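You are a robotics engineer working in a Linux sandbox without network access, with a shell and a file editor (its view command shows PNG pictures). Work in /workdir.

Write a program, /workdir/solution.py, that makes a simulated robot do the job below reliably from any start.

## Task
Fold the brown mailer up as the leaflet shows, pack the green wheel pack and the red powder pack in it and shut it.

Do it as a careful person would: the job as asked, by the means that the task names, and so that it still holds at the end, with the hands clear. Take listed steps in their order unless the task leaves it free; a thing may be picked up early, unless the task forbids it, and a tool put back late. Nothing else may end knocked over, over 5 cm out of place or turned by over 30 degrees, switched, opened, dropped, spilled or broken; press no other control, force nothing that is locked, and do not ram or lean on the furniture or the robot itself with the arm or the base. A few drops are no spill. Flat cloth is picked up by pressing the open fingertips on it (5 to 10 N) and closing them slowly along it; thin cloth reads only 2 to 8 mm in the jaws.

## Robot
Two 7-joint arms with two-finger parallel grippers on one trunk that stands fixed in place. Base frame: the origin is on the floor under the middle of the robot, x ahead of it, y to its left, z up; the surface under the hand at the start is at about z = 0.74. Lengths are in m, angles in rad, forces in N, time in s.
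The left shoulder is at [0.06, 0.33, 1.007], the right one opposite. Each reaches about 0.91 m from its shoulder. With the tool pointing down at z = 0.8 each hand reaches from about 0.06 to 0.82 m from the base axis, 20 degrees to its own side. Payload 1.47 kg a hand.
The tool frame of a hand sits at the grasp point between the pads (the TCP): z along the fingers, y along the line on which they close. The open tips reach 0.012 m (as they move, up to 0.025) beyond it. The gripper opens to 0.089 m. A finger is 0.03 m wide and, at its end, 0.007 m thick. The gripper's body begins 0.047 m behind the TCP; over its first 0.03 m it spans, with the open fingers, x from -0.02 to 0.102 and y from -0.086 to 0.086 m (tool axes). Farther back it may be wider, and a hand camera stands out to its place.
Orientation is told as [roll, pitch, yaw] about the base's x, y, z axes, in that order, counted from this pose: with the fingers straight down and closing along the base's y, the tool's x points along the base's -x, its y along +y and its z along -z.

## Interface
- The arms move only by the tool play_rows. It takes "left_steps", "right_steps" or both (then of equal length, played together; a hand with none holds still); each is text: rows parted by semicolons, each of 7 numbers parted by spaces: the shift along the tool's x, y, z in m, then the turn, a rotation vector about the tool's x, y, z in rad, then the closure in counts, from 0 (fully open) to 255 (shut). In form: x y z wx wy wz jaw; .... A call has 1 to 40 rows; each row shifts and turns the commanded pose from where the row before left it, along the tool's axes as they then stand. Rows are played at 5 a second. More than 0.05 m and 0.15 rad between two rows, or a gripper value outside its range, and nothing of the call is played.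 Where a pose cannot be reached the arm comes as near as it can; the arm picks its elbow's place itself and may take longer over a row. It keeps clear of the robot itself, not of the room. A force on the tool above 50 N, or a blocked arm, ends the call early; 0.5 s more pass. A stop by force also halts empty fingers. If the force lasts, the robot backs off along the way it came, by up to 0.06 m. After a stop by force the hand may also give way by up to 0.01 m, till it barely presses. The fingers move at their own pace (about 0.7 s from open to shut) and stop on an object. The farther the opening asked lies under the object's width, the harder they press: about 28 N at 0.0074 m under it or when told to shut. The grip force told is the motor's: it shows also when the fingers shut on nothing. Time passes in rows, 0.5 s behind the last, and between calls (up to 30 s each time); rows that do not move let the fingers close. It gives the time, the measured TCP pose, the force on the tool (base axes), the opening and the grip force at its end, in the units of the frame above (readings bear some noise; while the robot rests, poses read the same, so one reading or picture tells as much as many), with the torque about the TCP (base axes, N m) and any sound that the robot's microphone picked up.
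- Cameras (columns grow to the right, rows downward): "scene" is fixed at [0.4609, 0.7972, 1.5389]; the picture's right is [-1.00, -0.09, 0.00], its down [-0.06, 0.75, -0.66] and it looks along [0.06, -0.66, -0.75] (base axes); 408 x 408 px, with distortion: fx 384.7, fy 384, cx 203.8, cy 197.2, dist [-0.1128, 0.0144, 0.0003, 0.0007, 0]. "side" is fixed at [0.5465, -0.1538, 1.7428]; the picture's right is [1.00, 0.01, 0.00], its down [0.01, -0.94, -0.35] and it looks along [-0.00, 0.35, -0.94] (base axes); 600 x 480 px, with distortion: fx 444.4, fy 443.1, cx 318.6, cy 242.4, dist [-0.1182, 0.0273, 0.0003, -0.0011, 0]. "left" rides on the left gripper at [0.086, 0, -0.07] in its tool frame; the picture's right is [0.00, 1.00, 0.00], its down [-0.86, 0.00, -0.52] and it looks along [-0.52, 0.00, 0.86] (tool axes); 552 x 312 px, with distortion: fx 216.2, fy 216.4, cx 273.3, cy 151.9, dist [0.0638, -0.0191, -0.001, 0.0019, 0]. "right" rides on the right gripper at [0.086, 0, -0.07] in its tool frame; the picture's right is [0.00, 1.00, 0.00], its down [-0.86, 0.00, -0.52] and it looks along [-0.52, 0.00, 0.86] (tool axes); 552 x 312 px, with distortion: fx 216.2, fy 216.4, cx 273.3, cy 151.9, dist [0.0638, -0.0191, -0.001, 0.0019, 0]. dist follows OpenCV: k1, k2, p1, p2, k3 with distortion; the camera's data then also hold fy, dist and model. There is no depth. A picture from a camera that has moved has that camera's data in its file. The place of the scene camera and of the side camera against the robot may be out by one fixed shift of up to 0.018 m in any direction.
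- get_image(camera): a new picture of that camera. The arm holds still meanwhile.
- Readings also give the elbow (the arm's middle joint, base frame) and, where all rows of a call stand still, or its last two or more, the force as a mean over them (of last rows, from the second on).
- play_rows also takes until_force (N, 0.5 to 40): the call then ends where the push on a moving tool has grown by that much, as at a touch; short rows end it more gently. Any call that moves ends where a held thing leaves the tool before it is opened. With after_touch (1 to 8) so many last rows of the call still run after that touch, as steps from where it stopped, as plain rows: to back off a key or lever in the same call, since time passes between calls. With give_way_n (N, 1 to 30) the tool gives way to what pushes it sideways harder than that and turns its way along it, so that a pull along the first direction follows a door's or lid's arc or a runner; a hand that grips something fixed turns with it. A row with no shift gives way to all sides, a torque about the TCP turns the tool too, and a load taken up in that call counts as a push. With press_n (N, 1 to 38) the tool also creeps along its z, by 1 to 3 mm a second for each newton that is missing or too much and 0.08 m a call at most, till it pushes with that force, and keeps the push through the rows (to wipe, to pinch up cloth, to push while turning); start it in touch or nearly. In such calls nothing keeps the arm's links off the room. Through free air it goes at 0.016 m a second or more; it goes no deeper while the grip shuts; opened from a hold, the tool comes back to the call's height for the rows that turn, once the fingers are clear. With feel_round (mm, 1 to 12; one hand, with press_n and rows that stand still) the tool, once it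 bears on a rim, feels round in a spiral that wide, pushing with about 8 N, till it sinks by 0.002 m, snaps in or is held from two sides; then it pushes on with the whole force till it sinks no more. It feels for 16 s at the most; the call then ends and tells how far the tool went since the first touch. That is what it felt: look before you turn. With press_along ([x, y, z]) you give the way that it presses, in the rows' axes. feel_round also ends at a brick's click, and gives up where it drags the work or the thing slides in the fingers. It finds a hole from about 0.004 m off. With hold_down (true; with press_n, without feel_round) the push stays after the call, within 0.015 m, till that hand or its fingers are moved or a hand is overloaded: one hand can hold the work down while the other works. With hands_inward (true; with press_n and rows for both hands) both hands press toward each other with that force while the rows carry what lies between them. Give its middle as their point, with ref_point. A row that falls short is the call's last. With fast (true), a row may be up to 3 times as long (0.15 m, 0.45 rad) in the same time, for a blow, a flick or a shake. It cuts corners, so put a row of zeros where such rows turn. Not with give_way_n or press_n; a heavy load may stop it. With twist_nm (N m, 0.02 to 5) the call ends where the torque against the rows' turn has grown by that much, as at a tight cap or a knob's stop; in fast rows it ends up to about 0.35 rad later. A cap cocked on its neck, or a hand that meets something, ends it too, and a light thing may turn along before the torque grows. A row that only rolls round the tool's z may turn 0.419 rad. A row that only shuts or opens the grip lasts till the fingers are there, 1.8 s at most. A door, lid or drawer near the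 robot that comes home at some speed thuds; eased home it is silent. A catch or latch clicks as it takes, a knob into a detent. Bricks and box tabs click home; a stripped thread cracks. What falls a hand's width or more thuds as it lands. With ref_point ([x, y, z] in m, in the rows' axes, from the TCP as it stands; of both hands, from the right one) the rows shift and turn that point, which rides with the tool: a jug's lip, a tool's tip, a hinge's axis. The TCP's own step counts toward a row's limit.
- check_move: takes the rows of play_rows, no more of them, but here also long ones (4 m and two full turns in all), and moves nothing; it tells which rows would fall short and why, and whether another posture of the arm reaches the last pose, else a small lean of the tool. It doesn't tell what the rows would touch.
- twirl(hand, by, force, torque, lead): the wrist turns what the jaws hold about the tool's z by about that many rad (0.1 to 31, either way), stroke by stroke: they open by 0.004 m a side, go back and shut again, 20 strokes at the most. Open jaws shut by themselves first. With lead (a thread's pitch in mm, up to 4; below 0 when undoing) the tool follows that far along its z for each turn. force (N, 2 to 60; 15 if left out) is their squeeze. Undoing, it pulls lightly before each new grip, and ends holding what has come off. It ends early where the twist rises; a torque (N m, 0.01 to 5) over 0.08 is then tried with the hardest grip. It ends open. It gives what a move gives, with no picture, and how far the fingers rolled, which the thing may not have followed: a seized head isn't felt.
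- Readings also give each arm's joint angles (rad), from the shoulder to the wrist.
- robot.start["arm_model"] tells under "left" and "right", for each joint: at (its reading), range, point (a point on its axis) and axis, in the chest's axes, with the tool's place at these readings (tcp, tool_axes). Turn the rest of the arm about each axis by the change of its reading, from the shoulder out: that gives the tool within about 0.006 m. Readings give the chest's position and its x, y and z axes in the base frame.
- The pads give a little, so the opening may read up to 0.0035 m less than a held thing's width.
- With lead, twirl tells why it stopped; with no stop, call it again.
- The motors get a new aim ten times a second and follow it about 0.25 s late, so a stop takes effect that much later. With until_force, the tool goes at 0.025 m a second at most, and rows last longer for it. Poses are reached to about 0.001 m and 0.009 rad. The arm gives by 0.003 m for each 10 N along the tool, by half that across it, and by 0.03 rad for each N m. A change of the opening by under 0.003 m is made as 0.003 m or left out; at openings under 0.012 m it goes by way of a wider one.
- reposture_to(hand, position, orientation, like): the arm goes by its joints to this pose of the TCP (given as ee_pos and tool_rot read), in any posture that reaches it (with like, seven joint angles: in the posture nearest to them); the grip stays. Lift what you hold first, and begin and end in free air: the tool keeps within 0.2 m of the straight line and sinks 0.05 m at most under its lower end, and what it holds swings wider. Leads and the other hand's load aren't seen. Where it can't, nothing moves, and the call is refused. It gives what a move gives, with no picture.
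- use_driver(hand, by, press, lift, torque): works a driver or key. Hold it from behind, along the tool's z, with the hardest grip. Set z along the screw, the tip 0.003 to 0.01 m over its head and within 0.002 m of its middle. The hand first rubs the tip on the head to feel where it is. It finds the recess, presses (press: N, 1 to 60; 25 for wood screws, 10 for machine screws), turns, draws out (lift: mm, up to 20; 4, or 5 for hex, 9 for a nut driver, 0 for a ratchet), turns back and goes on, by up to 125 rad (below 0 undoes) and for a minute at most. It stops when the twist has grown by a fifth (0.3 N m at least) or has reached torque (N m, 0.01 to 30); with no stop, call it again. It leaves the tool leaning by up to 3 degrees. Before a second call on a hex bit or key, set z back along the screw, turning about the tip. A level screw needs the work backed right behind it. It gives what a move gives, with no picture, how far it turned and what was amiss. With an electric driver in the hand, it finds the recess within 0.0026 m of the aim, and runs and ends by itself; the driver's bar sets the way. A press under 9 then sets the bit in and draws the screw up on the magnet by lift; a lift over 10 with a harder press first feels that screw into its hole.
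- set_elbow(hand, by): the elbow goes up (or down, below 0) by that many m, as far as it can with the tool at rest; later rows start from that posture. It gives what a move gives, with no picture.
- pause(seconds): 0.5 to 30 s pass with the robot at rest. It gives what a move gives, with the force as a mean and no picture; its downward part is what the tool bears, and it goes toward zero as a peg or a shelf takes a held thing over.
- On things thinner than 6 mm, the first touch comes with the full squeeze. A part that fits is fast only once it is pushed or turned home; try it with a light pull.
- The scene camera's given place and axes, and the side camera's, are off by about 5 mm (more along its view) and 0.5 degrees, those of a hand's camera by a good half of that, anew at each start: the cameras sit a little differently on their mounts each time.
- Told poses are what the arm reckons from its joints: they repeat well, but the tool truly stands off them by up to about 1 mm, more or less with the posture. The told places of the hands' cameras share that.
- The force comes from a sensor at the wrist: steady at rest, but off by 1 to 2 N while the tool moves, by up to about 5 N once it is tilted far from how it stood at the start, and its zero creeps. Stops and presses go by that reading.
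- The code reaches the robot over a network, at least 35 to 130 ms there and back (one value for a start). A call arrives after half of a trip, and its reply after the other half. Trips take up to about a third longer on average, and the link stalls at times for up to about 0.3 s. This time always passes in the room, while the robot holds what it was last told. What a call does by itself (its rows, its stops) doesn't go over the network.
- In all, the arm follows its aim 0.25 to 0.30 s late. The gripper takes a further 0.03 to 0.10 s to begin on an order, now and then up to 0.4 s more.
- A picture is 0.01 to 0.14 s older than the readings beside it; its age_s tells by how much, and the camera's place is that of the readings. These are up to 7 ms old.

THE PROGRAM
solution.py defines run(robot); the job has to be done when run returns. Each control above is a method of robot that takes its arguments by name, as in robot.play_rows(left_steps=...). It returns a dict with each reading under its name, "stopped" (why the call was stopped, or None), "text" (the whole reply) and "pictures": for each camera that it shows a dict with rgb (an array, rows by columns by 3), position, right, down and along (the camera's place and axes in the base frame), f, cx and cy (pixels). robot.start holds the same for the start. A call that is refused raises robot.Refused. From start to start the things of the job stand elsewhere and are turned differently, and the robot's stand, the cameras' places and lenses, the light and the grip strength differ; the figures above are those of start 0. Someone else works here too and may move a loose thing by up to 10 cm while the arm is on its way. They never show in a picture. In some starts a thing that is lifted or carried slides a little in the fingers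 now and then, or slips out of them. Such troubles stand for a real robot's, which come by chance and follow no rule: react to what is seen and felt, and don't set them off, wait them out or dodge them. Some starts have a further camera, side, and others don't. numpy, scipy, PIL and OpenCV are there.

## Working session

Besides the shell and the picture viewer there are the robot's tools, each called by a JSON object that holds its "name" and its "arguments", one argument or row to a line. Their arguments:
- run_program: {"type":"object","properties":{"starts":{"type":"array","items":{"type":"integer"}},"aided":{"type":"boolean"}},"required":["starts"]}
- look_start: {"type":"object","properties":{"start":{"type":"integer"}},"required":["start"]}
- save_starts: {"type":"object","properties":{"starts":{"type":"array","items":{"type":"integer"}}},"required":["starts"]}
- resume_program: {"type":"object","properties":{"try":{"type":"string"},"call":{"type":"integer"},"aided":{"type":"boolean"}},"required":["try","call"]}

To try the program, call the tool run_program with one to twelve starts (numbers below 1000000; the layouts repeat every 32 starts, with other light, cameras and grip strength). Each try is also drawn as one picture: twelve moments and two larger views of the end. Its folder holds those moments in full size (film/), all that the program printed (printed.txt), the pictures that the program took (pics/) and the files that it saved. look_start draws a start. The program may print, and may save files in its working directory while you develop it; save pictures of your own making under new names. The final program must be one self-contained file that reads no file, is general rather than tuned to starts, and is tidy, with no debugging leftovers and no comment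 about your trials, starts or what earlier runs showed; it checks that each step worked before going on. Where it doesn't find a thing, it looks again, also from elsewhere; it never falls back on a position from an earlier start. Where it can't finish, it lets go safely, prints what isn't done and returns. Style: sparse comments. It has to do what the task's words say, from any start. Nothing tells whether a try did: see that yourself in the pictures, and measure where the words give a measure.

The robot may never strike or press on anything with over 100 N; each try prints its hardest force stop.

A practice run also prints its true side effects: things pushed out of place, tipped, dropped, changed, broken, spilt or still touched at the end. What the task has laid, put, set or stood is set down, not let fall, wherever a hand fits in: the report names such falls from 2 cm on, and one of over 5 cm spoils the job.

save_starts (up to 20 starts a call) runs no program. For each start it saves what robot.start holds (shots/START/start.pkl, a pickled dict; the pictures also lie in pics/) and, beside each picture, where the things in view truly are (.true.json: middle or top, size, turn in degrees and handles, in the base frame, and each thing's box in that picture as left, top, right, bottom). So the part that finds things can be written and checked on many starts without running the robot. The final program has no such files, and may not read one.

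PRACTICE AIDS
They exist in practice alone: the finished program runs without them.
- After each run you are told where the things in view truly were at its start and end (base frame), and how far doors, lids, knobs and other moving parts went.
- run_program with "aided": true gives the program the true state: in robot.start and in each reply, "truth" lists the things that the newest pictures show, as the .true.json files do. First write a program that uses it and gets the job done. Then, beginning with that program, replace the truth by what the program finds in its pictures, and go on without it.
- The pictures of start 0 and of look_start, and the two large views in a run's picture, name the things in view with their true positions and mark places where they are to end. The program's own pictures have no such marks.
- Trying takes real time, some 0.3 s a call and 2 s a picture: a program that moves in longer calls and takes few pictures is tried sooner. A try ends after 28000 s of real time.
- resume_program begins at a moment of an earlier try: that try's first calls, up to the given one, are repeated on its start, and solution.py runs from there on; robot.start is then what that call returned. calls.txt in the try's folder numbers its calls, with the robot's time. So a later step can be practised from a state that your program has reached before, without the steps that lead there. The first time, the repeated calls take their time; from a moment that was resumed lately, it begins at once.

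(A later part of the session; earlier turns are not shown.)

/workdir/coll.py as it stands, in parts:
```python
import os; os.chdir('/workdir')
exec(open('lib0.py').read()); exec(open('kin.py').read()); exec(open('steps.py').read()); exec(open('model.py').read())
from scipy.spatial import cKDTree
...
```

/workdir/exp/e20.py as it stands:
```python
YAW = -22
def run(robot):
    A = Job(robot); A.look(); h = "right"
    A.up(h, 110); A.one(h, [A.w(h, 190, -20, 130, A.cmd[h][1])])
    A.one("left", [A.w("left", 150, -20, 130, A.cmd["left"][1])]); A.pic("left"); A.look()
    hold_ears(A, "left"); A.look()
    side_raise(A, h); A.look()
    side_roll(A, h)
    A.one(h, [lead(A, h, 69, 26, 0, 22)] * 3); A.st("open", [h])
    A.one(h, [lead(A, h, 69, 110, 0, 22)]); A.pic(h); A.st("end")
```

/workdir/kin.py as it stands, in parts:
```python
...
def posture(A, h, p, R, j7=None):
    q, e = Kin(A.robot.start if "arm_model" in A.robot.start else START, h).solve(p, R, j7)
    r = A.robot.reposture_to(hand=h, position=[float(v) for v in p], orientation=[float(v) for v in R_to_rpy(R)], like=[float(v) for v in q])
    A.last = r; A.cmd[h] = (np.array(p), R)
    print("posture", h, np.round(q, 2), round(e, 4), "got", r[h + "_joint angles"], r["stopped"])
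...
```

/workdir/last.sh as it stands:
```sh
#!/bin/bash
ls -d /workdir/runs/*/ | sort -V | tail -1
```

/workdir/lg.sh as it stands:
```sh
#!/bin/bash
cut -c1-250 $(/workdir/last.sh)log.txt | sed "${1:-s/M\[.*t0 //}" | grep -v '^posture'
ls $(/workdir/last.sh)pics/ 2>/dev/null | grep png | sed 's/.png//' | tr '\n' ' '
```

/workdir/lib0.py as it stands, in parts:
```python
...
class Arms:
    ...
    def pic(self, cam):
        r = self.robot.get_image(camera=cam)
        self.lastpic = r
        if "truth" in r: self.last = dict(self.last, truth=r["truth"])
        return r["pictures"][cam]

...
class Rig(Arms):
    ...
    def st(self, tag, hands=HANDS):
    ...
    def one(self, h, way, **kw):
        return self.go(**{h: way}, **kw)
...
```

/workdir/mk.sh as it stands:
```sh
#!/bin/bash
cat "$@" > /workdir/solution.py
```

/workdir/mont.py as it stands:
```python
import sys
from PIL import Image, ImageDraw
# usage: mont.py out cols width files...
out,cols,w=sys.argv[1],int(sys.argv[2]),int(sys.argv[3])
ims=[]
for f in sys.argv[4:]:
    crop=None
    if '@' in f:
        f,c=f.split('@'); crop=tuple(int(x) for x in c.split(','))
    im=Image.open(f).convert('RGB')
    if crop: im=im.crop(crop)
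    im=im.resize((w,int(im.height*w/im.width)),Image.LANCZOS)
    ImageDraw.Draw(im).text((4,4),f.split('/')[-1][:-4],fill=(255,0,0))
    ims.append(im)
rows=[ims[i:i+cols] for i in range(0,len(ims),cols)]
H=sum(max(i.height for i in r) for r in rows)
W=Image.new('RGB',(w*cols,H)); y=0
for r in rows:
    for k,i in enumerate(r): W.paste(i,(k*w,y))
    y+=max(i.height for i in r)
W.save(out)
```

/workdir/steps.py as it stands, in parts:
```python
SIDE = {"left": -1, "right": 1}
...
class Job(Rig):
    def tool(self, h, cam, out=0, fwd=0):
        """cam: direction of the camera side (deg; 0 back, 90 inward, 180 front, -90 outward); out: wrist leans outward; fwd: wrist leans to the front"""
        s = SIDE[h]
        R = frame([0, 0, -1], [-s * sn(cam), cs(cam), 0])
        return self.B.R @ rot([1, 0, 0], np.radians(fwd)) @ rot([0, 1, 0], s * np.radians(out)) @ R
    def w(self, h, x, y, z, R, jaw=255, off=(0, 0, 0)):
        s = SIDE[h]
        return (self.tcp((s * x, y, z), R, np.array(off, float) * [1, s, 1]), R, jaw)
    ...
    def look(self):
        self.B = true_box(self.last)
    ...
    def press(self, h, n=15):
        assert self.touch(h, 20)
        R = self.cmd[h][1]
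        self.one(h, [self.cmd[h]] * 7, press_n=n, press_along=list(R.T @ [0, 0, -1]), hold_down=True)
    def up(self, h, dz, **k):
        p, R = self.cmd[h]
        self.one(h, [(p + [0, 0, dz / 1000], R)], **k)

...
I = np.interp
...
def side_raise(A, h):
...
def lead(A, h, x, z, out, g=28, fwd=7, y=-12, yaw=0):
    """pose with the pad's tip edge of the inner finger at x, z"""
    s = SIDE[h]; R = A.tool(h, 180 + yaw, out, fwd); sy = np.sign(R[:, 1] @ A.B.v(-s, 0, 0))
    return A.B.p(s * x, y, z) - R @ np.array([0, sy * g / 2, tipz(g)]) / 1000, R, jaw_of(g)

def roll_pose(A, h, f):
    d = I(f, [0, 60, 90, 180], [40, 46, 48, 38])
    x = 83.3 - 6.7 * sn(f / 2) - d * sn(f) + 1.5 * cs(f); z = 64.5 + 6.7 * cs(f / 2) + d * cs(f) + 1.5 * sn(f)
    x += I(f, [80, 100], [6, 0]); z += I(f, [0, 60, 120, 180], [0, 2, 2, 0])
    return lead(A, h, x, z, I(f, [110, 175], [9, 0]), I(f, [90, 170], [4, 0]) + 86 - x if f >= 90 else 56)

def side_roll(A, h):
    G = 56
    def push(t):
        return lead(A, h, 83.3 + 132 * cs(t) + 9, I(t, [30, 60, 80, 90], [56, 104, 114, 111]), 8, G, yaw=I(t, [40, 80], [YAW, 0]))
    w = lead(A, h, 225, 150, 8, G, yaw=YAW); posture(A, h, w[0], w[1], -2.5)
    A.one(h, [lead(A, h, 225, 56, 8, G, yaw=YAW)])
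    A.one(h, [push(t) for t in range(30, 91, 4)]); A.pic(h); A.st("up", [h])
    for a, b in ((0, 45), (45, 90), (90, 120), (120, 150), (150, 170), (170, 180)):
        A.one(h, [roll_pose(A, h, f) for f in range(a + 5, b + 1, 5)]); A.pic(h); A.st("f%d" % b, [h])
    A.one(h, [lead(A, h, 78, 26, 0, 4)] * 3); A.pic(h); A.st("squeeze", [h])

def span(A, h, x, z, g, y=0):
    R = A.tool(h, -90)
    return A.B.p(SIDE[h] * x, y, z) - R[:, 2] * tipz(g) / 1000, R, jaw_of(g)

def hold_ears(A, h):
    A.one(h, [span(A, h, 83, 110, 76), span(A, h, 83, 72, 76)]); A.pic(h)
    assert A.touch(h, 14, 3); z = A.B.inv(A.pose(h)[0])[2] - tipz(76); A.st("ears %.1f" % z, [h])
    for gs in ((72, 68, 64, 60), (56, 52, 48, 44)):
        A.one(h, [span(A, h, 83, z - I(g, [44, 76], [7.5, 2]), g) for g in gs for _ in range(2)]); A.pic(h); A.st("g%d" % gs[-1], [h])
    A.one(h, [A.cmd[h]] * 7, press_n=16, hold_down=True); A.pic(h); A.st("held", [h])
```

{"name": "resume_program", "arguments": {
  "try": "035_start4",
  "call": 85,
  "aided": true
}}

```text
start 4: the program ran to its end; ended at 314 s after 48 calls; force stops 0; side effects: ml box right inner is still touched; ml box left front ear is still touched; ml box lid is still touched; ml box left back ear is still touched; picture: runs/037_start4/film.png
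truly, at the start (base frame, m): brown mailer middle [0.547, 0.012, 0.741], turned -104.0 degrees; green wheel pack middle [0.6, 0.312, 0.75], turned -20.0 degrees; brown mailer inside top [0.551, 0.011, 0.743], turned -104.0 degrees; red powder pack middle [0.57, -0.27, 0.749], turned 171.0 degrees; brown mailer left front ear middle [0.492, 0.133, 0.741], turned to -0.0 degrees (shut 90.0, open 0.0); brown mailer left inner wall middle [0.593, 0.19, 0.741], turned to 0.0 degrees (shut 90.0, open 0.0); brown mailer left wall top middle [0.584, 0.157, 0.741], turned to 0.0 degrees (shut 90.0, open 0.0); brown mailer left outer wall middle [0.576, 0.123, 0.741], turned to -0.0 degrees (shut 90.0, open 0.0); brown mailer front wall middle [0.465, 0.033, 0.741], turned to 0.0 degrees (shut 90.0, open 0.0); brown mailer left back ear middle [0.655, 0.092, 0.741], turned to 0.0 degrees (shut 90.0, open 0.0); brown mailer right front ear middle [0.44, -0.068, 0.741], turned to -0.0 degrees (shut 90.0, open 0.0); brown mailer right inner wall middle [0.502, -0.166, 0.741], turned to 0.0 degrees (shut 90.0, open 0.0); brown mailer right wall top middle [0.51, -0.133, 0.741], turned to 0.0 degrees (shut 90.0, open 0.0); brown mailer right outer wall middle [0.519, -0.099, 0.741], turned to -0.0 degrees (shut 90.0, open 0.0); brown mailer back wall middle [0.63, -0.009, 0.741], turned to -0.0 degrees (shut 90.0, open 0.0); brown mailer left lid wing middle [0.735, 0.062, 0.741], turned to 0.0 degrees (shut 90.0, open 0.0)
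truly, at the end (base frame, m): brown mailer middle [0.51, -0.015, 0.758], turned -83.0 degrees; green wheel pack middle [0.6, 0.312, 0.75], turned -20.0 degrees; brown mailer inside top [0.514, -0.015, 0.76], turned -83.0 degrees; red powder pack middle [0.57, -0.27, 0.749], turned 171.0 degrees; brown mailer right inner wall middle [0.518, -0.075, 0.845], turned to 36.2 degrees (shut 90.0, open 0.0); brown mailer left front ear middle [0.469, 0.07, 0.77], turned to 75.9 degrees (shut 90.0, open 0.0); brown mailer left back ear middle [0.533, 0.078, 0.772], turned to 76.7 degrees (shut 90.0, open 0.0); brown mailer right wall top middle [0.522, -0.108, 0.839], turned to 59.0 degrees (shut 90.0, open 0.0); brown mailer left outer wall middle [0.497, 0.097, 0.741], turned to 11.6 degrees (shut 90.0, open 0.0); brown mailer right front ear middle [0.489, -0.091, 0.804], turned to 89.2 degrees (shut 90.0, open 0.0); brown mailer right outer wall middle [0.521, -0.104, 0.806], turned to 65.2 degrees (shut 90.0, open 0.0); brown mailer left wall top middle [0.493, 0.132, 0.742], turned to -0.2 degrees (shut 90.0, open 0.0); brown mailer right back ear middle [0.552, -0.085, 0.806], turned to 85.2 degrees (shut 90.0, open 0.0); brown mailer right lid wing middle [0.585, -0.077, 0.89], turned to 6.3 degrees (shut 90.0, open 0.0); brown mailer left lid wing middle [0.566, 0.108, 0.851], turned to -1.2 degrees (shut 90.0, open 0.0); brown mailer front wall middle [0.456, -0.016, 0.789], turned to 90.1 degrees (shut 90.0, open 0.0)
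truly, parts that move: brown mailer left front ear turns from 90 (shut) to 0 (open) degrees: -0 at the start, -0 to 89.1 on the way, 75.9 at the end; brown mailer left inner wall turns from 90 (shut) to 0 (open) degrees: 0 at the start, 0 to 0.4 on the way, 0.4 at the end; brown mailer left wall top turns from 90 (shut) to 0 (open) degrees: 0 at the start, -0.5 to 0 on the way, -0.2 at the end; brown mailer left outer wall turns from 90 (shut) to 0 (open) degrees: -0 at the start, -0 to 11.6 on the way, 11.6 at the end; brown mailer front wall turns from 90 (shut) to 0 (open) degrees: 0 at the start, 0 to 92.6 on the way, 90.1 at the end; brown mailer left back ear turns from 90 (shut) to 0 (open) degrees: 0 at the start, 0 to 88.8 on the way, 76.7 at the end; brown mailer right front ear turns from 90 (shut) to 0 (open) degrees: -0 at the start, -0 to 91.2 on the way, 89.2 at the end; brown mailer right inner wall turns from 90 (shut) to 0 (open) degrees: 0 at the start, 0 to 66.8 on the way, 36.2 at the end
```

```bash
cd /workdir && ./lg.sh
```

```text
ears 64.5  t=254 l[-82.9   0.8  57.2] F[-0.1  0.1  0.7] w76.4 oF[0.2 0.5 0. ] | F=78 B=75 lfe=86 lbe=84 rw=6
g60        t=256 l[-82.8   0.5  59.1] F[0.2 0.6 3.4] ERR2.7 w59.7 oF[0.1 0.5 0.1] | F=85 B=80 LID=-1 lfe=87 lbe=83 rw=6
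g44        t=260 l[-82.4   1.1  58.6] F[-0.4 -0.1  4.1] ERR2.5 w43.3 oF[0.  0.5 0. ] | F=92 B=83 LID=-2 lfe=87 lbe=84 rw=6
held       t=262 l[-80.7   2.4  53.5] F[-0.1 -0.5 11.8] w45.6 oF[0.3 0.6 0.1] | F=92 B=86 LID=-8 lfe=88 lbe=87 rw=6
table 0.6  t=267 r[196.4   2.4   1.7] F[-0.3  0.5  0.4] w50.3 oF[-0.7 -1.7 15. ] | F=93 B=85 LID=-7 lfe=88 lbe=87 rbe=77
edge [213.8 -13.9   0.7] t=269 r[190.1   2.2   1.8] F[3.1 1.  0.2] w51.1 oF[-0.8 -1.7 15.1] | F=93 B=85 LID=-7 lfe=88 lbe=87 rbe=77
over       t=273 r[187.2  -1.3  23.9] F[4.5 1.7 0.6] w51.5 oF[-1.6 -1.7 15.1] | F=93 B=85 LID=-7 lfe=88 lbe=88 rbe=77 ro=4 rt=4 ri=4
pried      t=276 r[182.3  -1.5  38.7] F[ 0.6  0.9 -0.1] w50.7 oF[-1.8 -1.8 15.1] | F=93 B=85 LID=-7 lfe=88 lbe=88 rbe=77 ro=9 rt=7 ri=6
s45        t=280 r[146.9   0.1  91.8] F[0.8 0.7 0.1] w50.7 oF[-0.  -0.4 14.9] | F=92 B=85 LID=-7 lfe=88 lbe=89 ro=35 rt=10 ri=10 rw=6
s72        t=282 r[ 98.1   0.2 124. ] F[0.6 0.  0.4] w50.7 oF[ 0.3 -0.5 14.5] | F=92 B=85 LID=-8 lfe=88 lbe=88 lo=1 ro=64 rt=8 ri=8 rw=6
s93        t=284 r[ 56.2  -0.  130.2] F[ 0.5  0.9 -0.2] w50.7 oF[-0.4 -0.9 13.3] | F=92 B=85 LID=-8 lfe=88 lbe=88 lo=1 ro=86 rt=7 ri=7 rw=6
free       t=287 r[224.7  -0.9 152.3] F[-0.4  0.5  0. ] w50.3 oF[ 0.3 -1.8 15.1] | F=92 B=86 LID=-8 lfe=88 lbe=88 lo=1 rt=1 ri=1 rw=6
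up         t=297 r[119.9 -10.7 103.7] F[0.5 0.3 0.4] w56.6 oF[ 0.2 -1.6 14.5] | F=92 B=86 lfe=89 rfe=91 lbe=88 lo=1 ro=88 rt=5 ri=4 lw=-1 rw=6
f45        t=300 r[ 84.2 -10.6  98.7] F[2.1 1.4 0.7] w56.6 oF[-0.6 -1.9 14.8] | M[0.504, -0.002, 0.742] y-86.0 t1 F=92 lfe=89 rfe=91 lbe=88 rbe=90 lo=1 ro=90 rt=24 ri=13 rw=6
f90        t=302 r[ 61.8 -10.8  66.2] F[ 1.3 -0.6  2. ] w57.3 oF[ 0.3 -1.8 14.3] | F=92 lfe=89 rfe=91 lbe=88 rbe=90 lo=1 ro=90 rt=67 ri=16 rw=6
f120       t=304 r[56.  -9.7 57.2] F[-4.4 -5.4 20.9] ERR14.6 w58.1 oF[ 1.  -0.8 13.3] | F=92 lfe=89 rfe=91 lbe=88 rbe=90 lo=1 ro=90 rt=68 ri=25 rw=6
f150       t=306 r[ 70.8 -11.8  32.2] F[-1.7  0.6  2.2] w32.0 oF[ 0.4 -2.1 13.8] | F=91 B=86 lfe=89 rfe=89 lbe=88 rbe=90 lo=1 ro=89 rt=98 ri=51
f170       t=308 r[ 74.1 -10.9  30. ] F[-5.5  1.4  2.9] ERR3.8 w21.8 oF[ 0.8 -1.8 13.6] | F=91 B=86 lfe=88 rfe=90 lbe=88 rbe=90 lo=1 ro=89 rt=97 ri=64
f180       t=309 r[76.4 -9.8 30.1] F[-7.3  3.7  2.5] ERR5.3 w21.1 oF[ 1.7 -1.9 13.5] | F=91 B=86 lfe=86 rfe=90 lbe=86 rbe=89 lo=1 ro=89 rt=96 ri=66
squeeze    t=310 r[76.5 -9.8 30.1] F[-5.7  2.7  4.7] ERR5.3 w21.1 oF[ 1.7 -1.7 13.5] | F=91 B=86 lfe=86 rfe=90 lbe=86 rbe=89 lo=1 ro=89 rt=95 ri=67
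open       t=312 r[ 76.9 -11.1  27.7] F[-5.9  2.8  0.7] ERR3.3 w23.0 oF[ 1.5 -1.9 13.6] | F=91 B=86 lfe=85 rfe=89 lbe=86 rbe=89 lo=1 ro=89 rt=96 ri=65
end        t=314 l[-82.   2.  36.] F[-0.6 -0.1  8.6] ERR17.6 w48.4 r[ 80.7 -12.1 111. ] F[0.7 0.3 0.2] w21.8 | M[0.51, -0.015, 0.758] y-83.0 t12 F=90 lfe=76 rfe=89 lbe=77 rbe=85 lo=12 ro=65 rt=59 ri=36 lw=-1 rw=6
116_left 120_left 122_left 125_left 128_left 130_left 139_right 141_right 143_right 145_right 150_right 152_right 154_right 156_right 158_right 161_right 163_right 165_right 168_right 
```

```bash
cd /workdir && python3 mont.py v/m.png 3 552 runs/037_start4/pics/{128_left,152_right,154_right,156_right,158_right,161_right,163_right,165_right,168_right}.png
```

```text
(no output)
```

View /workdir/v/m.png

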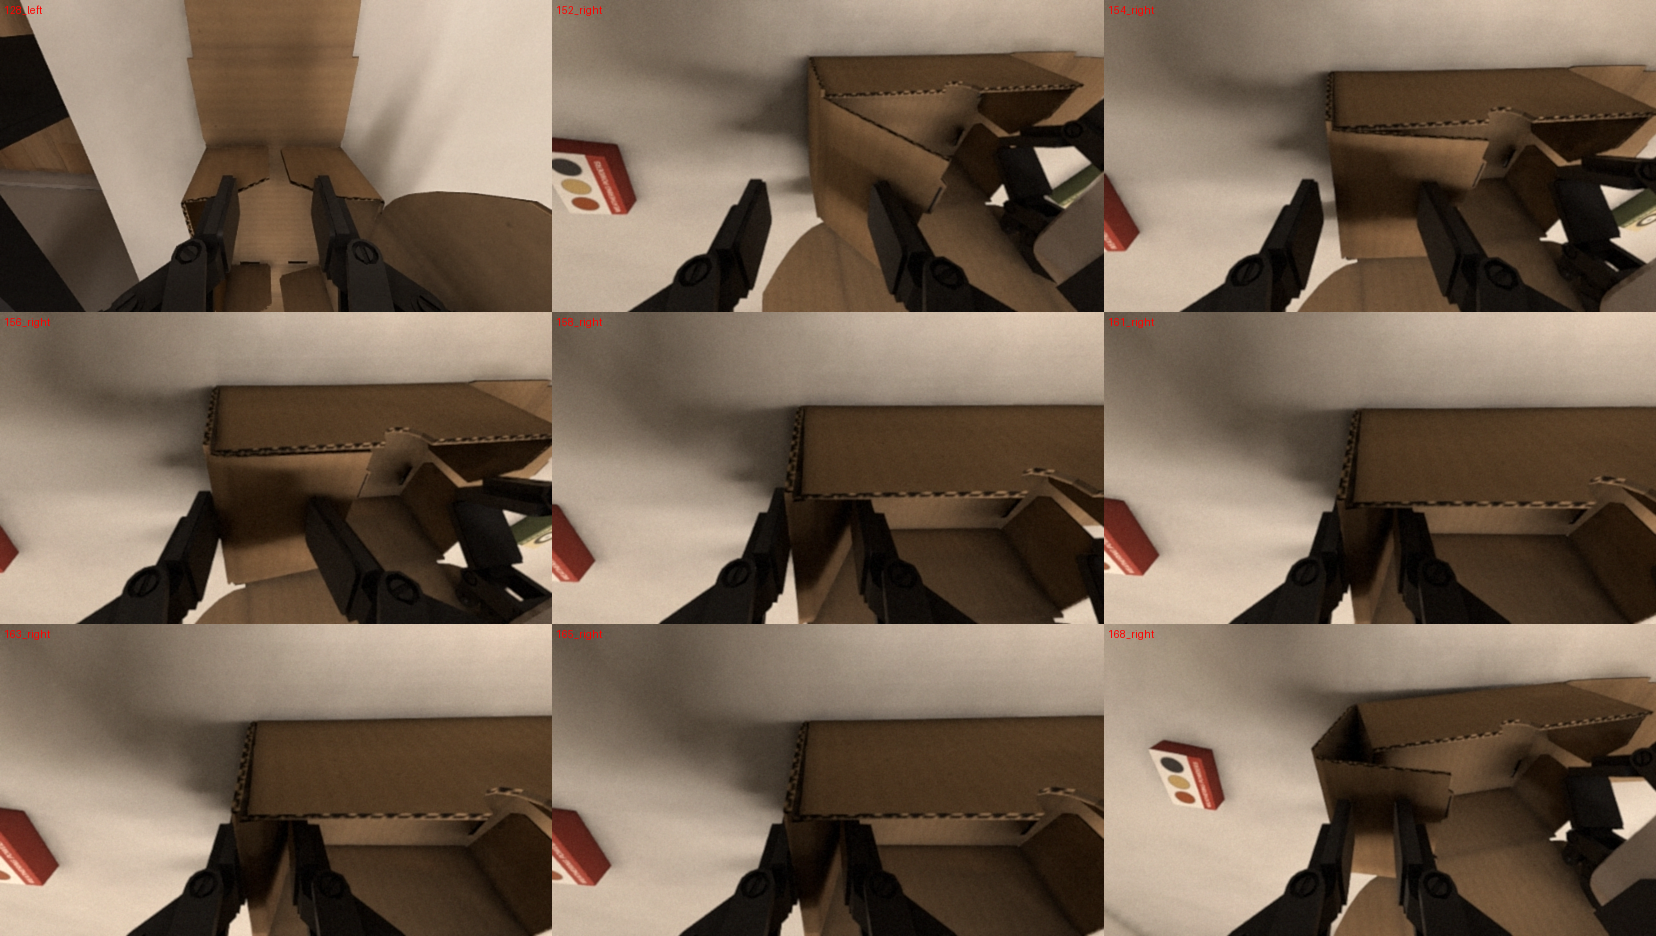

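```bash
cd /workdir
python3 - <<'E'
s=open('steps.py').read()
s=s.replace("d = I(f, [0, 60, 90, 180], [40, 46, 48, 38])","d = I(f, [0, 60, 90, 135, 160, 180], [42, 52, 55, 53, 58, 56])")
s=s.replace("86 - x if f >= 90 else 56)","86 - x if f >= 90 else 66)").replace("    G = 56\n","    G = 66\n").replace("[56, 104, 114, 111]","[56, 104, 114, 113]")
s=s.replace("lead(A, h, 78, 26, 0, 4)","lead(A, h, 78, 10, 0, 4)")
s=s.replace("""    A.one(h, [A.cmd[h]] * 7, press_n=16""","""    A.one(h, [span(A, h, 83, z - 7.5, 50, -3)] * 3); A.st("ease", [h])
    A.one(h, [A.cmd[h]] * 7, press_n=16""")
open('steps.py','w').write(s)
s=open('exp/e20.py').read()
s=s.replace("lead(A, h, 69, 26, 0, 22)","lead(A, h, 55, 12, 0, 44)").replace("lead(A, h, 69, 110, 0, 22)","lead(A, h, 55, 110, 0, 44)")
open('exp/e20.py','w').write(s)
E
./mk.sh lib0.py kin.py steps.py exp/e20.py
```

```text
(no output)
```

{"name": "resume_program", "arguments": {
  "try": "035_start4",
  "call": 85,
  "aided": true
}}

```text
start 4: the program ran to its end; ended at 312 s after 49 calls; force stops 0; side effects: ml box left front ear is still touched; ml box lid is still touched; ml box left back ear is still touched; picture: runs/038_start4/film.png
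truly, at the start (base frame, m): brown mailer middle [0.547, 0.012, 0.741], turned -104.0 degrees; green wheel pack middle [0.6, 0.312, 0.75], turned -20.0 degrees; brown mailer inside top [0.551, 0.011, 0.743], turned -104.0 degrees; red powder pack middle [0.57, -0.27, 0.749], turned 171.0 degrees; brown mailer left front ear middle [0.492, 0.133, 0.741], turned to -0.0 degrees (shut 90.0, open 0.0); brown mailer left inner wall middle [0.593, 0.19, 0.741], turned to 0.0 degrees (shut 90.0, open 0.0); brown mailer left wall top middle [0.584, 0.157, 0.741], turned to 0.0 degrees (shut 90.0, open 0.0); brown mailer left outer wall middle [0.576, 0.123, 0.741], turned to -0.0 degrees (shut 90.0, open 0.0); brown mailer front wall middle [0.465, 0.033, 0.741], turned to 0.0 degrees (shut 90.0, open 0.0); brown mailer left back ear middle [0.655, 0.092, 0.741], turned to 0.0 degrees (shut 90.0, open 0.0); brown mailer right front ear middle [0.44, -0.068, 0.741], turned to -0.0 degrees (shut 90.0, open 0.0); brown mailer right inner wall middle [0.502, -0.166, 0.741], turned to 0.0 degrees (shut 90.0, open 0.0); brown mailer right wall top middle [0.51, -0.133, 0.741], turned to 0.0 degrees (shut 90.0, open 0.0); brown mailer right outer wall middle [0.519, -0.099, 0.741], turned to -0.0 degrees (shut 90.0, open 0.0); brown mailer back wall middle [0.63, -0.009, 0.741], turned to -0.0 degrees (shut 90.0, open 0.0); brown mailer left lid wing middle [0.735, 0.062, 0.741], turned to 0.0 degrees (shut 90.0, open 0.0)
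truly, at the end (base frame, m): brown mailer middle [0.505, -0.003, 0.741], turned -85.0 degrees; green wheel pack middle [0.6, 0.312, 0.75], turned -20.0 degrees; brown mailer inside top [0.509, -0.003, 0.743], turned -85.0 degrees; red powder pack middle [0.57, -0.27, 0.749], turned 171.0 degrees; brown mailer left front ear middle [0.469, 0.074, 0.771], turned to 89.3 degrees (shut 90.0, open 0.0); brown mailer left back ear middle [0.531, 0.08, 0.773], turned to 86.9 degrees (shut 90.0, open 0.0); brown mailer right wall top middle [0.512, -0.083, 0.805], turned to 77.3 degrees (shut 90.0, open 0.0); brown mailer left outer wall middle [0.496, 0.111, 0.742], turned to 0.5 degrees (shut 90.0, open 0.0); brown mailer right lid wing middle [0.58, -0.092, 0.856], turned to 6.3 degrees (shut 90.0, open 0.0); brown mailer left lid wing middle [0.568, 0.097, 0.856], turned to -0.8 degrees (shut 90.0, open 0.0); brown mailer left wall top middle [0.493, 0.146, 0.742], turned to -0.5 degrees (shut 90.0, open 0.0); brown mailer right inner wall middle [0.512, -0.079, 0.775], turned to 101.9 degrees (shut 90.0, open 0.0); brown mailer front wall middle [0.452, -0.008, 0.773], turned to 91.2 degrees (shut 90.0, open 0.0); brown mailer right outer wall middle [0.512, -0.086, 0.773], turned to 89.7 degrees (shut 90.0, open 0.0); brown mailer back wall middle [0.561, 0.001, 0.773], turned to 85.8 degrees (shut 90.0, open 0.0); brown mailer right front ear middle [0.482, -0.086, 0.771], turned to 89.5 degrees (shut 90.0, open 0.0)
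truly, parts that move: brown mailer left front ear turns from 90 (shut) to 0 (open) degrees: -0 at the start, -0 to 91.9 on the way, 89.3 at the end; brown mailer left inner wall turns from 90 (shut) to 0 (open) degrees: 0 at the start, 0 to 0.4 on the way, 0.4 at the end; brown mailer left wall top turns from 90 (shut) to 0 (open) degrees: 0 at the start, -0.5 to 0 on the way, -0.5 at the end; brown mailer left outer wall turns from 90 (shut) to 0 (open) degrees: -0 at the start, -0 to 0.5 on the way, 0.5 at the end; brown mailer front wall turns from 90 (shut) to 0 (open) degrees: 0 at the start, 0 to 92.5 on the way, 91.2 at the end; brown mailer left back ear turns from 90 (shut) to 0 (open) degrees: 0 at the start, 0 to 88.2 on the way, 86.9 at the end; brown mailer right front ear turns from 90 (shut) to 0 (open) degrees: -0 at the start, -0 to 91.2 on the way, 89.5 at the end; brown mailer right inner wall turns from 90 (shut) to 0 (open) degrees: 0 at the start, 0 to 108.3 on the way, 101.9 at the end
```

```bash
cd /workdir && ./lg.sh
```

```text
ears 64.5  t=254 l[-83.    0.5  57.2] F[-0.1  0.2  0.7] w76.4 oF[0.2 0.5 0. ] | F=78 B=75 lfe=86 lbe=83 rw=6
g60        t=256 l[-81.8   1.1  59.3] F[0.1 0.4 4. ] ERR3.2 w60.1 oF[0.1 0.5 0.1] | F=85 B=81 LID=-2 lfe=88 lbe=85 rw=6
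g44        t=259 l[-82.1   0.9  58.6] F[-0.6 -0.2  3.9] ERR2.6 w43.3 oF[ 0.3  0.5 -0.1] | F=82 B=83 LID=-3 lfe=87 lbe=85 rw=6
ease       t=260 l[-82.3  -2.1  58.2] F[-0.3  0.   4.3] ERR2.9 w50.3 oF[0.2 0.5 0. ] | F=79 B=83 LID=-1 lfe=86 lbe=84 rw=6
held       t=262 l[-80.9   0.1  49.5] F[-0.5  0.7  9.7] w53.0 oF[0.  0.5 0. ] | F=90 B=85 LID=-7 lfe=88 lbe=86 lw=-1 rw=6
table 0.4  t=268 r[196.7   1.9   1.4] F[0.4 0.6 0.1] w50.3 oF[-0.5 -2.5 15.8] | F=92 B=85 LID=-8 lfe=89 lbe=87 rbe=77 lw=-1
edge [213.6 -13.6   0.8] t=270 r[189.9   2.5   2. ] F[ 3.8 -0.3  0.5] w51.1 oF[-0.8 -2.3 15.9] | F=92 B=85 lfe=89 rfe=91 lbe=87 rbe=77 lw=-1
over       t=274 r[187.4  -1.4  24.2] F[4.5 0.1 0.8] w51.1 oF[-1.  -2.2 15.9] | F=92 B=85 LID=-8 lfe=89 lbe=87 rbe=77 ro=4 rt=4 ri=4 lw=-1
pried      t=276 r[182.1  -0.9  38.6] F[ 1.2  1.  -0.1] w50.7 oF[-1.6 -2.1 16.1] | F=92 B=85 LID=-8 lfe=90 lbe=87 rbe=77 ro=10 rt=7 ri=6 lw=-1
s45        t=280 r[147.1  -0.3  93.2] F[ 1.   0.7 -0.1] w50.3 oF[-0.8 -1.1 15.6] | F=92 B=85 lfe=90 lbe=87 rbe=78 ro=35 rt=10 ri=10 lw=-1 rw=6
s72        t=283 r[ 98.5  -0.8 124. ] F[0.6 0.7 0.1] w50.3 oF[-0.9 -1.3 15.7] | F=92 B=85 LID=-8 lfe=90 lbe=87 ro=65 rt=8 ri=8 lw=-1 rw=6
s93        t=285 r[ 56.3  -0.4 130. ] F[ 0.7  0.6 -0.3] w50.3 oF[-0.7 -1.5 15.6] | F=92 B=85 LID=-8 lfe=90 lbe=87 ro=86 rt=7 ri=7 lw=-1 rw=6
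free       t=287 r[225.7  -0.2 152.6] F[-0.1  0.2 -0.1] w50.3 oF[-0.8 -1.4 15.6] | F=92 B=85 LID=-8 lfe=90 lbe=87 rt=1 ri=1 lw=-1 rw=6
up         t=296 r[123.8 -11.  103.5] F[ 0.5  0.2 -0.1] w65.9 oF[-0.2 -1.5 15.2] | F=92 B=85 lfe=92 rfe=91 lbe=88 ro=88 rt=5 ri=4 lw=-1 rw=6
f45        t=298 r[ 85.  -10.6  98.2] F[1.5 0.3 0.7] w66.3 oF[-0.4 -1.5 15.3] | F=92 lfe=92 rfe=91 lbe=88 rbe=90 ro=90 rt=25 ri=14 lw=-1 rw=6
f90        t=302 r[ 58.  -11.1  64.2] F[0.8 0.9 2. ] w64.0 oF[-0.  -1.7 15.8] | F=92 lfe=92 rfe=91 lbe=88 rbe=90 ro=90 rt=68 ri=17 lw=-1 rw=6
f120       t=303 r[ 59.  -10.8  37.4] F[0.7 0.3 2.2] w57.3 oF[-0.1 -2.4 16.1] | F=91 B=86 lfe=92 rfe=91 lbe=88 rbe=90 ro=90 rt=92 ri=25 lw=-1
f150       t=305 r[ 67.7 -11.8  18.3] F[-0.7  0.9  1.8] w40.2 oF[ 0.1 -2.3 15.9] | F=91 B=86 lfe=92 rfe=91 lbe=88 rbe=90 ro=90 rt=98 ri=52 lw=-1
f170       t=307 r[ 71.  -11.7  13.1] F[-5.2 -0.1  7.2] ERR5.2 w27.3 oF[ 0.6 -1.6 15.4] | F=91 B=86 lfe=91 rfe=90 lbe=88 rbe=89 ro=89 rt=96 ri=66 lw=-1
f180       t=308 r[ 76.6 -10.8  13.7] F[-4.6  0.5  8.7] ERR5.9 w17.5 oF[ 0.8 -1.5 15. ] | F=91 B=86 lfe=90 rfe=90 lbe=87 rbe=89 ro=89 rt=74 ri=97 lw=-1
squeeze    t=309 r[ 80.7 -10.3  13.3] F[ 0.7 -0.6  8.1] ERR3.5 w9.4 oF[ 0.7 -1.8 15.1] | F=91 B=86 lfe=89 rfe=90 lbe=87 rbe=90 ro=90 rt=72 ri=108 lw=-1
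open       t=311 r[ 77.5 -11.7  10.9] F[-0.   0.7  0.4] w43.7 oF[-0.1 -1.8 15.5] | F=91 B=86 lfe=89 rfe=90 lbe=87 rbe=90 ro=90 rt=77 ri=102 lw=-1
end        t=312 l[-78.9   0.3  39.5] F[ 0.1 -1.7 15.5] ERR10.2 w55.4 r[ 77.8 -12.4 108.5] F[0.2 0.4 0.2] w43.7 | F=91 B=86 lfe=89 rfe=90 lbe=87 ro=90 rt=77 ri=102 lw=-1 rw=6
116_left 120_left 122_left 125_left 127_left 131_left 140_right 142_right 144_right 146_right 151_right 153_right 155_right 157_right 159_right 161_right 164_right 166_right 169_right 
```

```bash
cd /workdir
python3 mont.py v/m.png 3 552 runs/038_start4/pics/{120_left,122_left,125_left,131_left,155_right,157_right,161_right,164_right,169_right}.png
```

```text
(no output)
```

View /workdir/v/m.png

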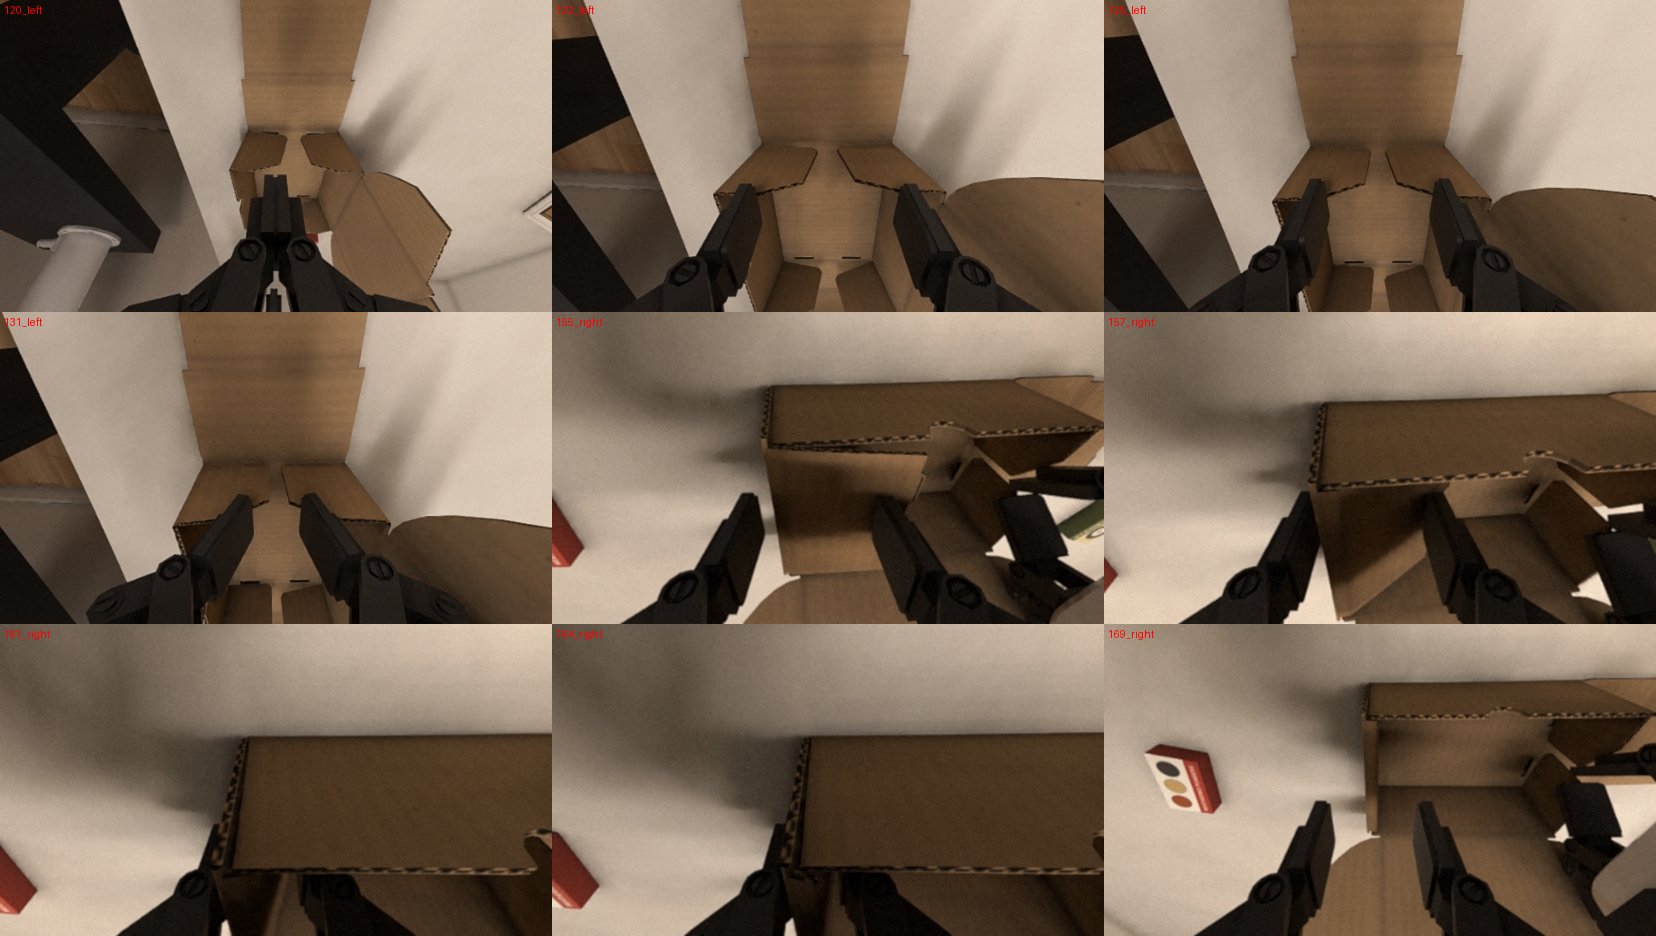

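```bash
cd /workdir && cat > exp/e21.py <<'E'
YAW = -22
def run(robot):
    A = Job(robot); A.look(); h = "left"
    A.one(h, [span(A, h, 83, 50, 50), span(A, h, 83, 62, 50), span(A, h, 83, 120, 50), span(A, h, 180, 130, 50)]); A.pic(h); A.st("released"); A.look()
    R = A.tool("right", -90, 8, 3); w = A.w("right", 80, -8, 120, R)
    A.one("right", [lead(A, "right", 110, 130, 0, 44)])
    posture(A, "right", w[0], w[1]); A.one("right", [w, A.w("right", 87, -8, 76, R)]); A.pic("right")
    A.press("right", 18); A.st("hold"); A.look()
    side_raise(A, h); A.look()
    side_roll(A, h)
    A.one(h, [lead(A, h, 55, 12, 0, 44)] * 3); A.st("open", [h])
    A.one(h, [lead(A, h, 55, 110, 0, 44)]); A.pic(h); A.st("end")
    A.up("right", 60); A.pic("right"); A.st("free")
E
./mk.sh lib0.py kin.py steps.py exp/e21.py; tail -1 runs/038_start4/calls.txt
```

```text
134 311.9 s get_image
```

{"name": "resume_program", "arguments": {
  "try": "038_start4",
  "call": 134,
  "aided": true
}}

```text
start 4: the program ran to its end; ended at 379 s after 45 calls; force stops 0; side effects: none; picture: runs/039_start4/film.png
truly, at the start (base frame, m): brown mailer middle [0.547, 0.012, 0.741], turned -104.0 degrees; green wheel pack middle [0.6, 0.312, 0.75], turned -20.0 degrees; brown mailer inside top [0.551, 0.011, 0.743], turned -104.0 degrees; red powder pack middle [0.57, -0.27, 0.749], turned 171.0 degrees; brown mailer left front ear middle [0.492, 0.133, 0.741], turned to -0.0 degrees (shut 90.0, open 0.0); brown mailer left inner wall middle [0.593, 0.19, 0.741], turned to 0.0 degrees (shut 90.0, open 0.0); brown mailer left wall top middle [0.584, 0.157, 0.741], turned to 0.0 degrees (shut 90.0, open 0.0); brown mailer left outer wall middle [0.576, 0.123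, 0.741], turned to -0.0 degrees (shut 90.0, open 0.0); brown mailer front wall middle [0.465, 0.033, 0.741], turned to 0.0 degrees (shut 90.0, open 0.0); brown mailer left back ear middle [0.655, 0.092, 0.741], turned to 0.0 degrees (shut 90.0, open 0.0); brown mailer right front ear middle [0.44, -0.068, 0.741], turned to -0.0 degrees (shut 90.0, open 0.0); brown mailer right inner wall middle [0.502, -0.166, 0.741], turned to 0.0 degrees (shut 90.0, open 0.0); brown mailer right wall top middle [0.51, -0.133, 0.741], turned to 0.0 degrees (shut 90.0, open 0.0); brown mailer right outer wall middle [0.519, -0.099, 0.741], turned to -0.0 degrees (shut 90.0, open 0.0); brown mailer back wall middle [0.63, -0.009, 0.741], turned to -0.0 degrees (shut 90.0, open 0.0); brown mailer left lid wing middle [0.735, 0.062, 0.741], turned to 0.0 degrees (shut 90.0, open 0.0)
truly, at the end (base frame, m): brown mailer middle [0.508, -0.001, 0.741], turned -84.0 degrees; green wheel pack middle [0.6, 0.312, 0.75], turned -20.0 degrees; brown mailer inside top [0.511, -0.001, 0.743], turned -84.0 degrees; red powder pack middle [0.57, -0.27, 0.749], turned 171.0 degrees; brown mailer left inner wall middle [0.498, 0.092, 0.809], turned to 49.4 degrees (shut 90.0, open 0.0); brown mailer right lid wing middle [0.573, -0.09, 0.857], turned to 6.3 degrees (shut 90.0, open 0.0); brown mailer right wall top middle [0.515, -0.081, 0.805], turned to 82.8 degrees (shut 90.0, open 0.0); brown mailer left lid wing middle [0.558, 0.099, 0.857], turned to -0.7 degrees (shut 90.0, open 0.0); brown mailer left wall top middle [0.496, 0.121, 0.794], turned to 55.9 degrees (shut 90.0, open 0.0); brown mailer left front ear middle [0.468, 0.077, 0.772], turned to 86.5 degrees (shut 90.0, open 0.0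); brown mailer right inner wall middle [0.515, -0.077, 0.774], turned to 96.4 degrees (shut 90.0, open 0.0); brown mailer right outer wall middle [0.516, -0.084, 0.773], turned to 89.6 degrees (shut 90.0, open 0.0); brown mailer lid middle [0.567, 0.005, 0.857], turned to -1.2 degrees (shut 90.0, open 0.0); brown mailer right front ear middle [0.484, -0.084, 0.772], turned to 89.5 degrees (shut 90.0, open 0.0); brown mailer left back ear middle [0.531, 0.084, 0.772], turned to 84.6 degrees (shut 90.0, open 0.0); brown mailer left outer wall middle [0.497, 0.102, 0.766], turned to 50.6 degrees (shut 90.0, open 0.0)
truly, parts that move: brown mailer left front ear turns from 90 (shut) to 0 (open) degrees: -0 at the start, -0 to 91.9 on the way, 86.5 at the end; brown mailer left inner wall turns from 90 (shut) to 0 (open) degrees: 0 at the start, 0 to 94.2 on the way, 49.4 at the end; brown mailer left wall top turns from 90 (shut) to 0 (open) degrees: 0 at the start, -0.5 to 98.6 on the way, 55.9 at the end; brown mailer left outer wall turns from 90 (shut) to 0 (open) degrees: -0 at the start, -0 to 90.4 on the way, 50.6 at the end; brown mailer front wall turns from 90 (shut) to 0 (open) degrees: 0 at the start, 0 to 92.5 on the way, 88 at the end; brown mailer left back ear turns from 90 (shut) to 0 (open) degrees: 0 at the start, 0 to 90 on the way, 84.6 at the end; brown mailer right front ear turns from 90 (shut) to 0 (open) degrees: -0 at the start, -0 to 91.2 on the way, 89.5 at the end; brown mailer right inner wall turns from 90 (shut) to 0 (open) degrees: 0 at the start, 0 to 108.3 on the way, 96.4 at the end
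```

```bash
cd /workdir && ./lg.sh
```

```text
released   t=314 l[-182.7   -1.9  119. ] F[-0.1 -0.1 -0.1] ERR6.0 w49.5 r[ 77.6 -11.3 109.2] F[-0.1  0.7  0.2] w43.7 | B~83 F=86 LID=-2 rfe=90 rbe=89 ro=90 rt=79 ri=100 lw=-1 rw=6
  >> ['heard: click, click']
hold       t=327 l[-181.9   -1.2  118.9] F[-0.2 -0.1 -0.2] ERR6.1 w49.5 r[84.8 -5.7 65.6] F[ 0.7 -4.2 17.9] | F=88 B=87 LID=-1 rfe=90 rbe=90 ro=90 rt=81 ri=98 lw=-1 rw=6
table 0.8  t=332 l[-196.6    1.2    1.9] F[-0.1 -0.1 -0.3] w49.5 oF[ 0.5 -4.  17.7] | B~88 F=88 LID=-1 rfe=90 lbe=78 rbe=90 ro=90 rt=81 ri=98 rw=6
edge [-214.4  -13.3    0.7] t=334 l[-190.7    2.8    1.7] F[-3.2 -0.2 -0.2] w50.3 oF[ 0.4 -3.7 17.9] | F=88 lfe=78 rfe=90 lbe=78 rbe=90 ro=90 rt=81 ri=98 rw=6
over       t=338 l[-187.5   -0.9   24.1] F[-3.9  1.1 -0.2] w50.7 oF[ 1.4 -2.9 17.2] | B~87 F=88 LID=-1 rfe=90 lbe=78 rbe=90 lo=4 lt=4 li=4 ro=90 rt=81 ri=98 rw=6
pried      t=341 l[-183.1   -0.8   39.3] F[-2.2  0.3 -0.7] w49.9 oF[ 2.3 -3.8 18.2] | B~87 F=88 LID=-1 rfe=90 lbe=78 rbe=90 lo=10 lt=6 li=6 ro=90 rt=82 ri=98 rw=6
s45        t=345 l[-147.2   -0.5   92.3] F[-2.2  0.4 -1.2] w49.9 oF[ 2.6 -3.2 17.6] | lfe=79 rfe=90 lbe=79 rbe=90 lo=29 lt=17 li=14 ro=90 rt=82 ri=97 lw=-1 rw=6
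s72        t=347 l[-98.5  -0.6 123.6] F[-1.5  0.5 -0.6] w49.9 oF[ 2.1 -3.3 17.5] | B~88 F=88 LID=-1 rfe=90 rbe=90 lo=64 lt=11 li=7 ro=90 rt=82 ri=97 lw=-1 rw=6
s93        t=349 l[-56.3  -0.7 129.7] F[-1.2  0.4 -0.7] w49.9 oF[ 1.8 -2.8 17.2] | B~88 F=88 LID=-1 rfe=90 rbe=90 lt=10 li=6 ro=90 rt=82 ri=97 lw=-1 rw=6
free       t=352 l[-224.1   -0.   151.4] F[-0.1 -0.1 -0.2] w49.5 oF[ 1.8 -3.  17.5] | F=88 B=87 LID=-1 rfe=90 rbe=90 li=1 ro=90 rt=82 ri=97 lw=-1 rw=6
up         t=362 l[-123.4  -10.5  103.4] F[-1.  -0.  -0.1] w65.5 oF[ 0.9 -1.8 18.6] | lfe=89 rfe=90 lbe=89 rbe=90 lo=87 lt=8 li=4 ro=90 rt=82 ri=97 lw=-1 rw=6
f45        t=364 l[-84.7 -10.7  99.1] F[-2.4 -0.5  0.1] w65.9 oF[ 1.3 -2.  18.6] | lfe=90 rfe=90 lbe=90 rbe=90 lo=90 lt=26 li=13 ro=90 rt=82 ri=97 lw=-1 rw=6
f90        t=367 l[-57.5 -10.5  64.2] F[-1.5 -0.1  0.8] w63.2 oF[ 0.9 -1.5 17.9] | lfe=90 rfe=90 lbe=90 rbe=90 lo=90 lt=75 li=10 ro=90 rt=82 ri=97 lw=-1 rw=6
f120       t=370 l[-58.9 -11.   37.8] F[ 1.4 -0.4  1.1] w58.1 oF[ 0.6 -1.3 17.8] | F=88 lfe=89 rfe=90 lbe=89 rbe=90 lo=88 lt=99 li=17 ro=90 rt=82 ri=97 rw=6
f150       t=372 l[-67.7 -12.1  17.8] F[1.  0.1 0.6] w40.2 oF[ 0.7 -1.6 18.1] | F=88 lfe=89 rfe=90 lbe=89 rbe=90 lo=89 lt=98 li=49 ro=90 rt=82 ri=97 rw=6
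f170       t=373 l[-72.9 -11.1  14.3] F[ 1.6 -1.1  6.4] ERR4.9 w27.3 oF[ 0.6 -1.  17.8] | F=88 lfe=89 rfe=90 lbe=89 rbe=90 lo=89 lt=98 li=64 ro=90 rt=82 ri=97 rw=6
f180       t=374 l[-77.5 -10.5  14.8] F[ 1.9 -1.5  9.7] ERR6.4 w18.7 oF[ 0.2 -1.1 17.7] | F=88 lfe=89 rfe=90 lbe=89 rbe=90 lo=89 lt=77 li=94 ro=90 rt=82 ri=97 rw=6
squeeze    t=376 l[-77.7 -10.6  14.8] F[ 1.8 -1.   7.7] ERR5.2 w18.3 oF[ 0.1 -0.9 17.7] | F=88 lfe=89 rfe=90 lbe=89 rbe=90 lo=89 lt=76 li=94 ro=90 rt=82 ri=97 rw=6
open       t=377 l[-76.9 -11.5  11.6] F[ 0.4 -0.6 -0.3] w44.5 oF[ 0.2 -1.  17.9] | F=88 lfe=89 rfe=90 lbe=89 rbe=90 lo=88 lt=79 li=79 ro=90 rt=82 ri=97 rw=6
end        t=378 l[-77.8 -11.7 110. ] F[ 0.   0.  -0.1] w44.5 r[84.6 -6.5 65.6] F[-0.1 -0.7 17.1] ERR2.3 | B~88 LID=-1 lfe=87 rfe=90 lbe=85 rbe=90 lt=56 li=49 ro=90 rt=83 ri=96 lw=-1 rw=6
free       t=379 l[-77.3 -11.3 109.2] F[-0.4  0.1 -0.2] w44.5 r[ 86.5 -11.2 113.8] F[0.1 0.4 0.3] ERR7.3 | B~88 LID=-1 lfe=86 rfe=90 lbe=85 lo=51 lt=56 li=49 ro=90 rt=83 ri=96 lw=-1 rw=6
170_right 172_left 176_right 188_left 190_left 192_left 194_left 198_left 201_left 203_left 205_left 207_left 209_left 211_left 213_left 216_left 218_right 
```

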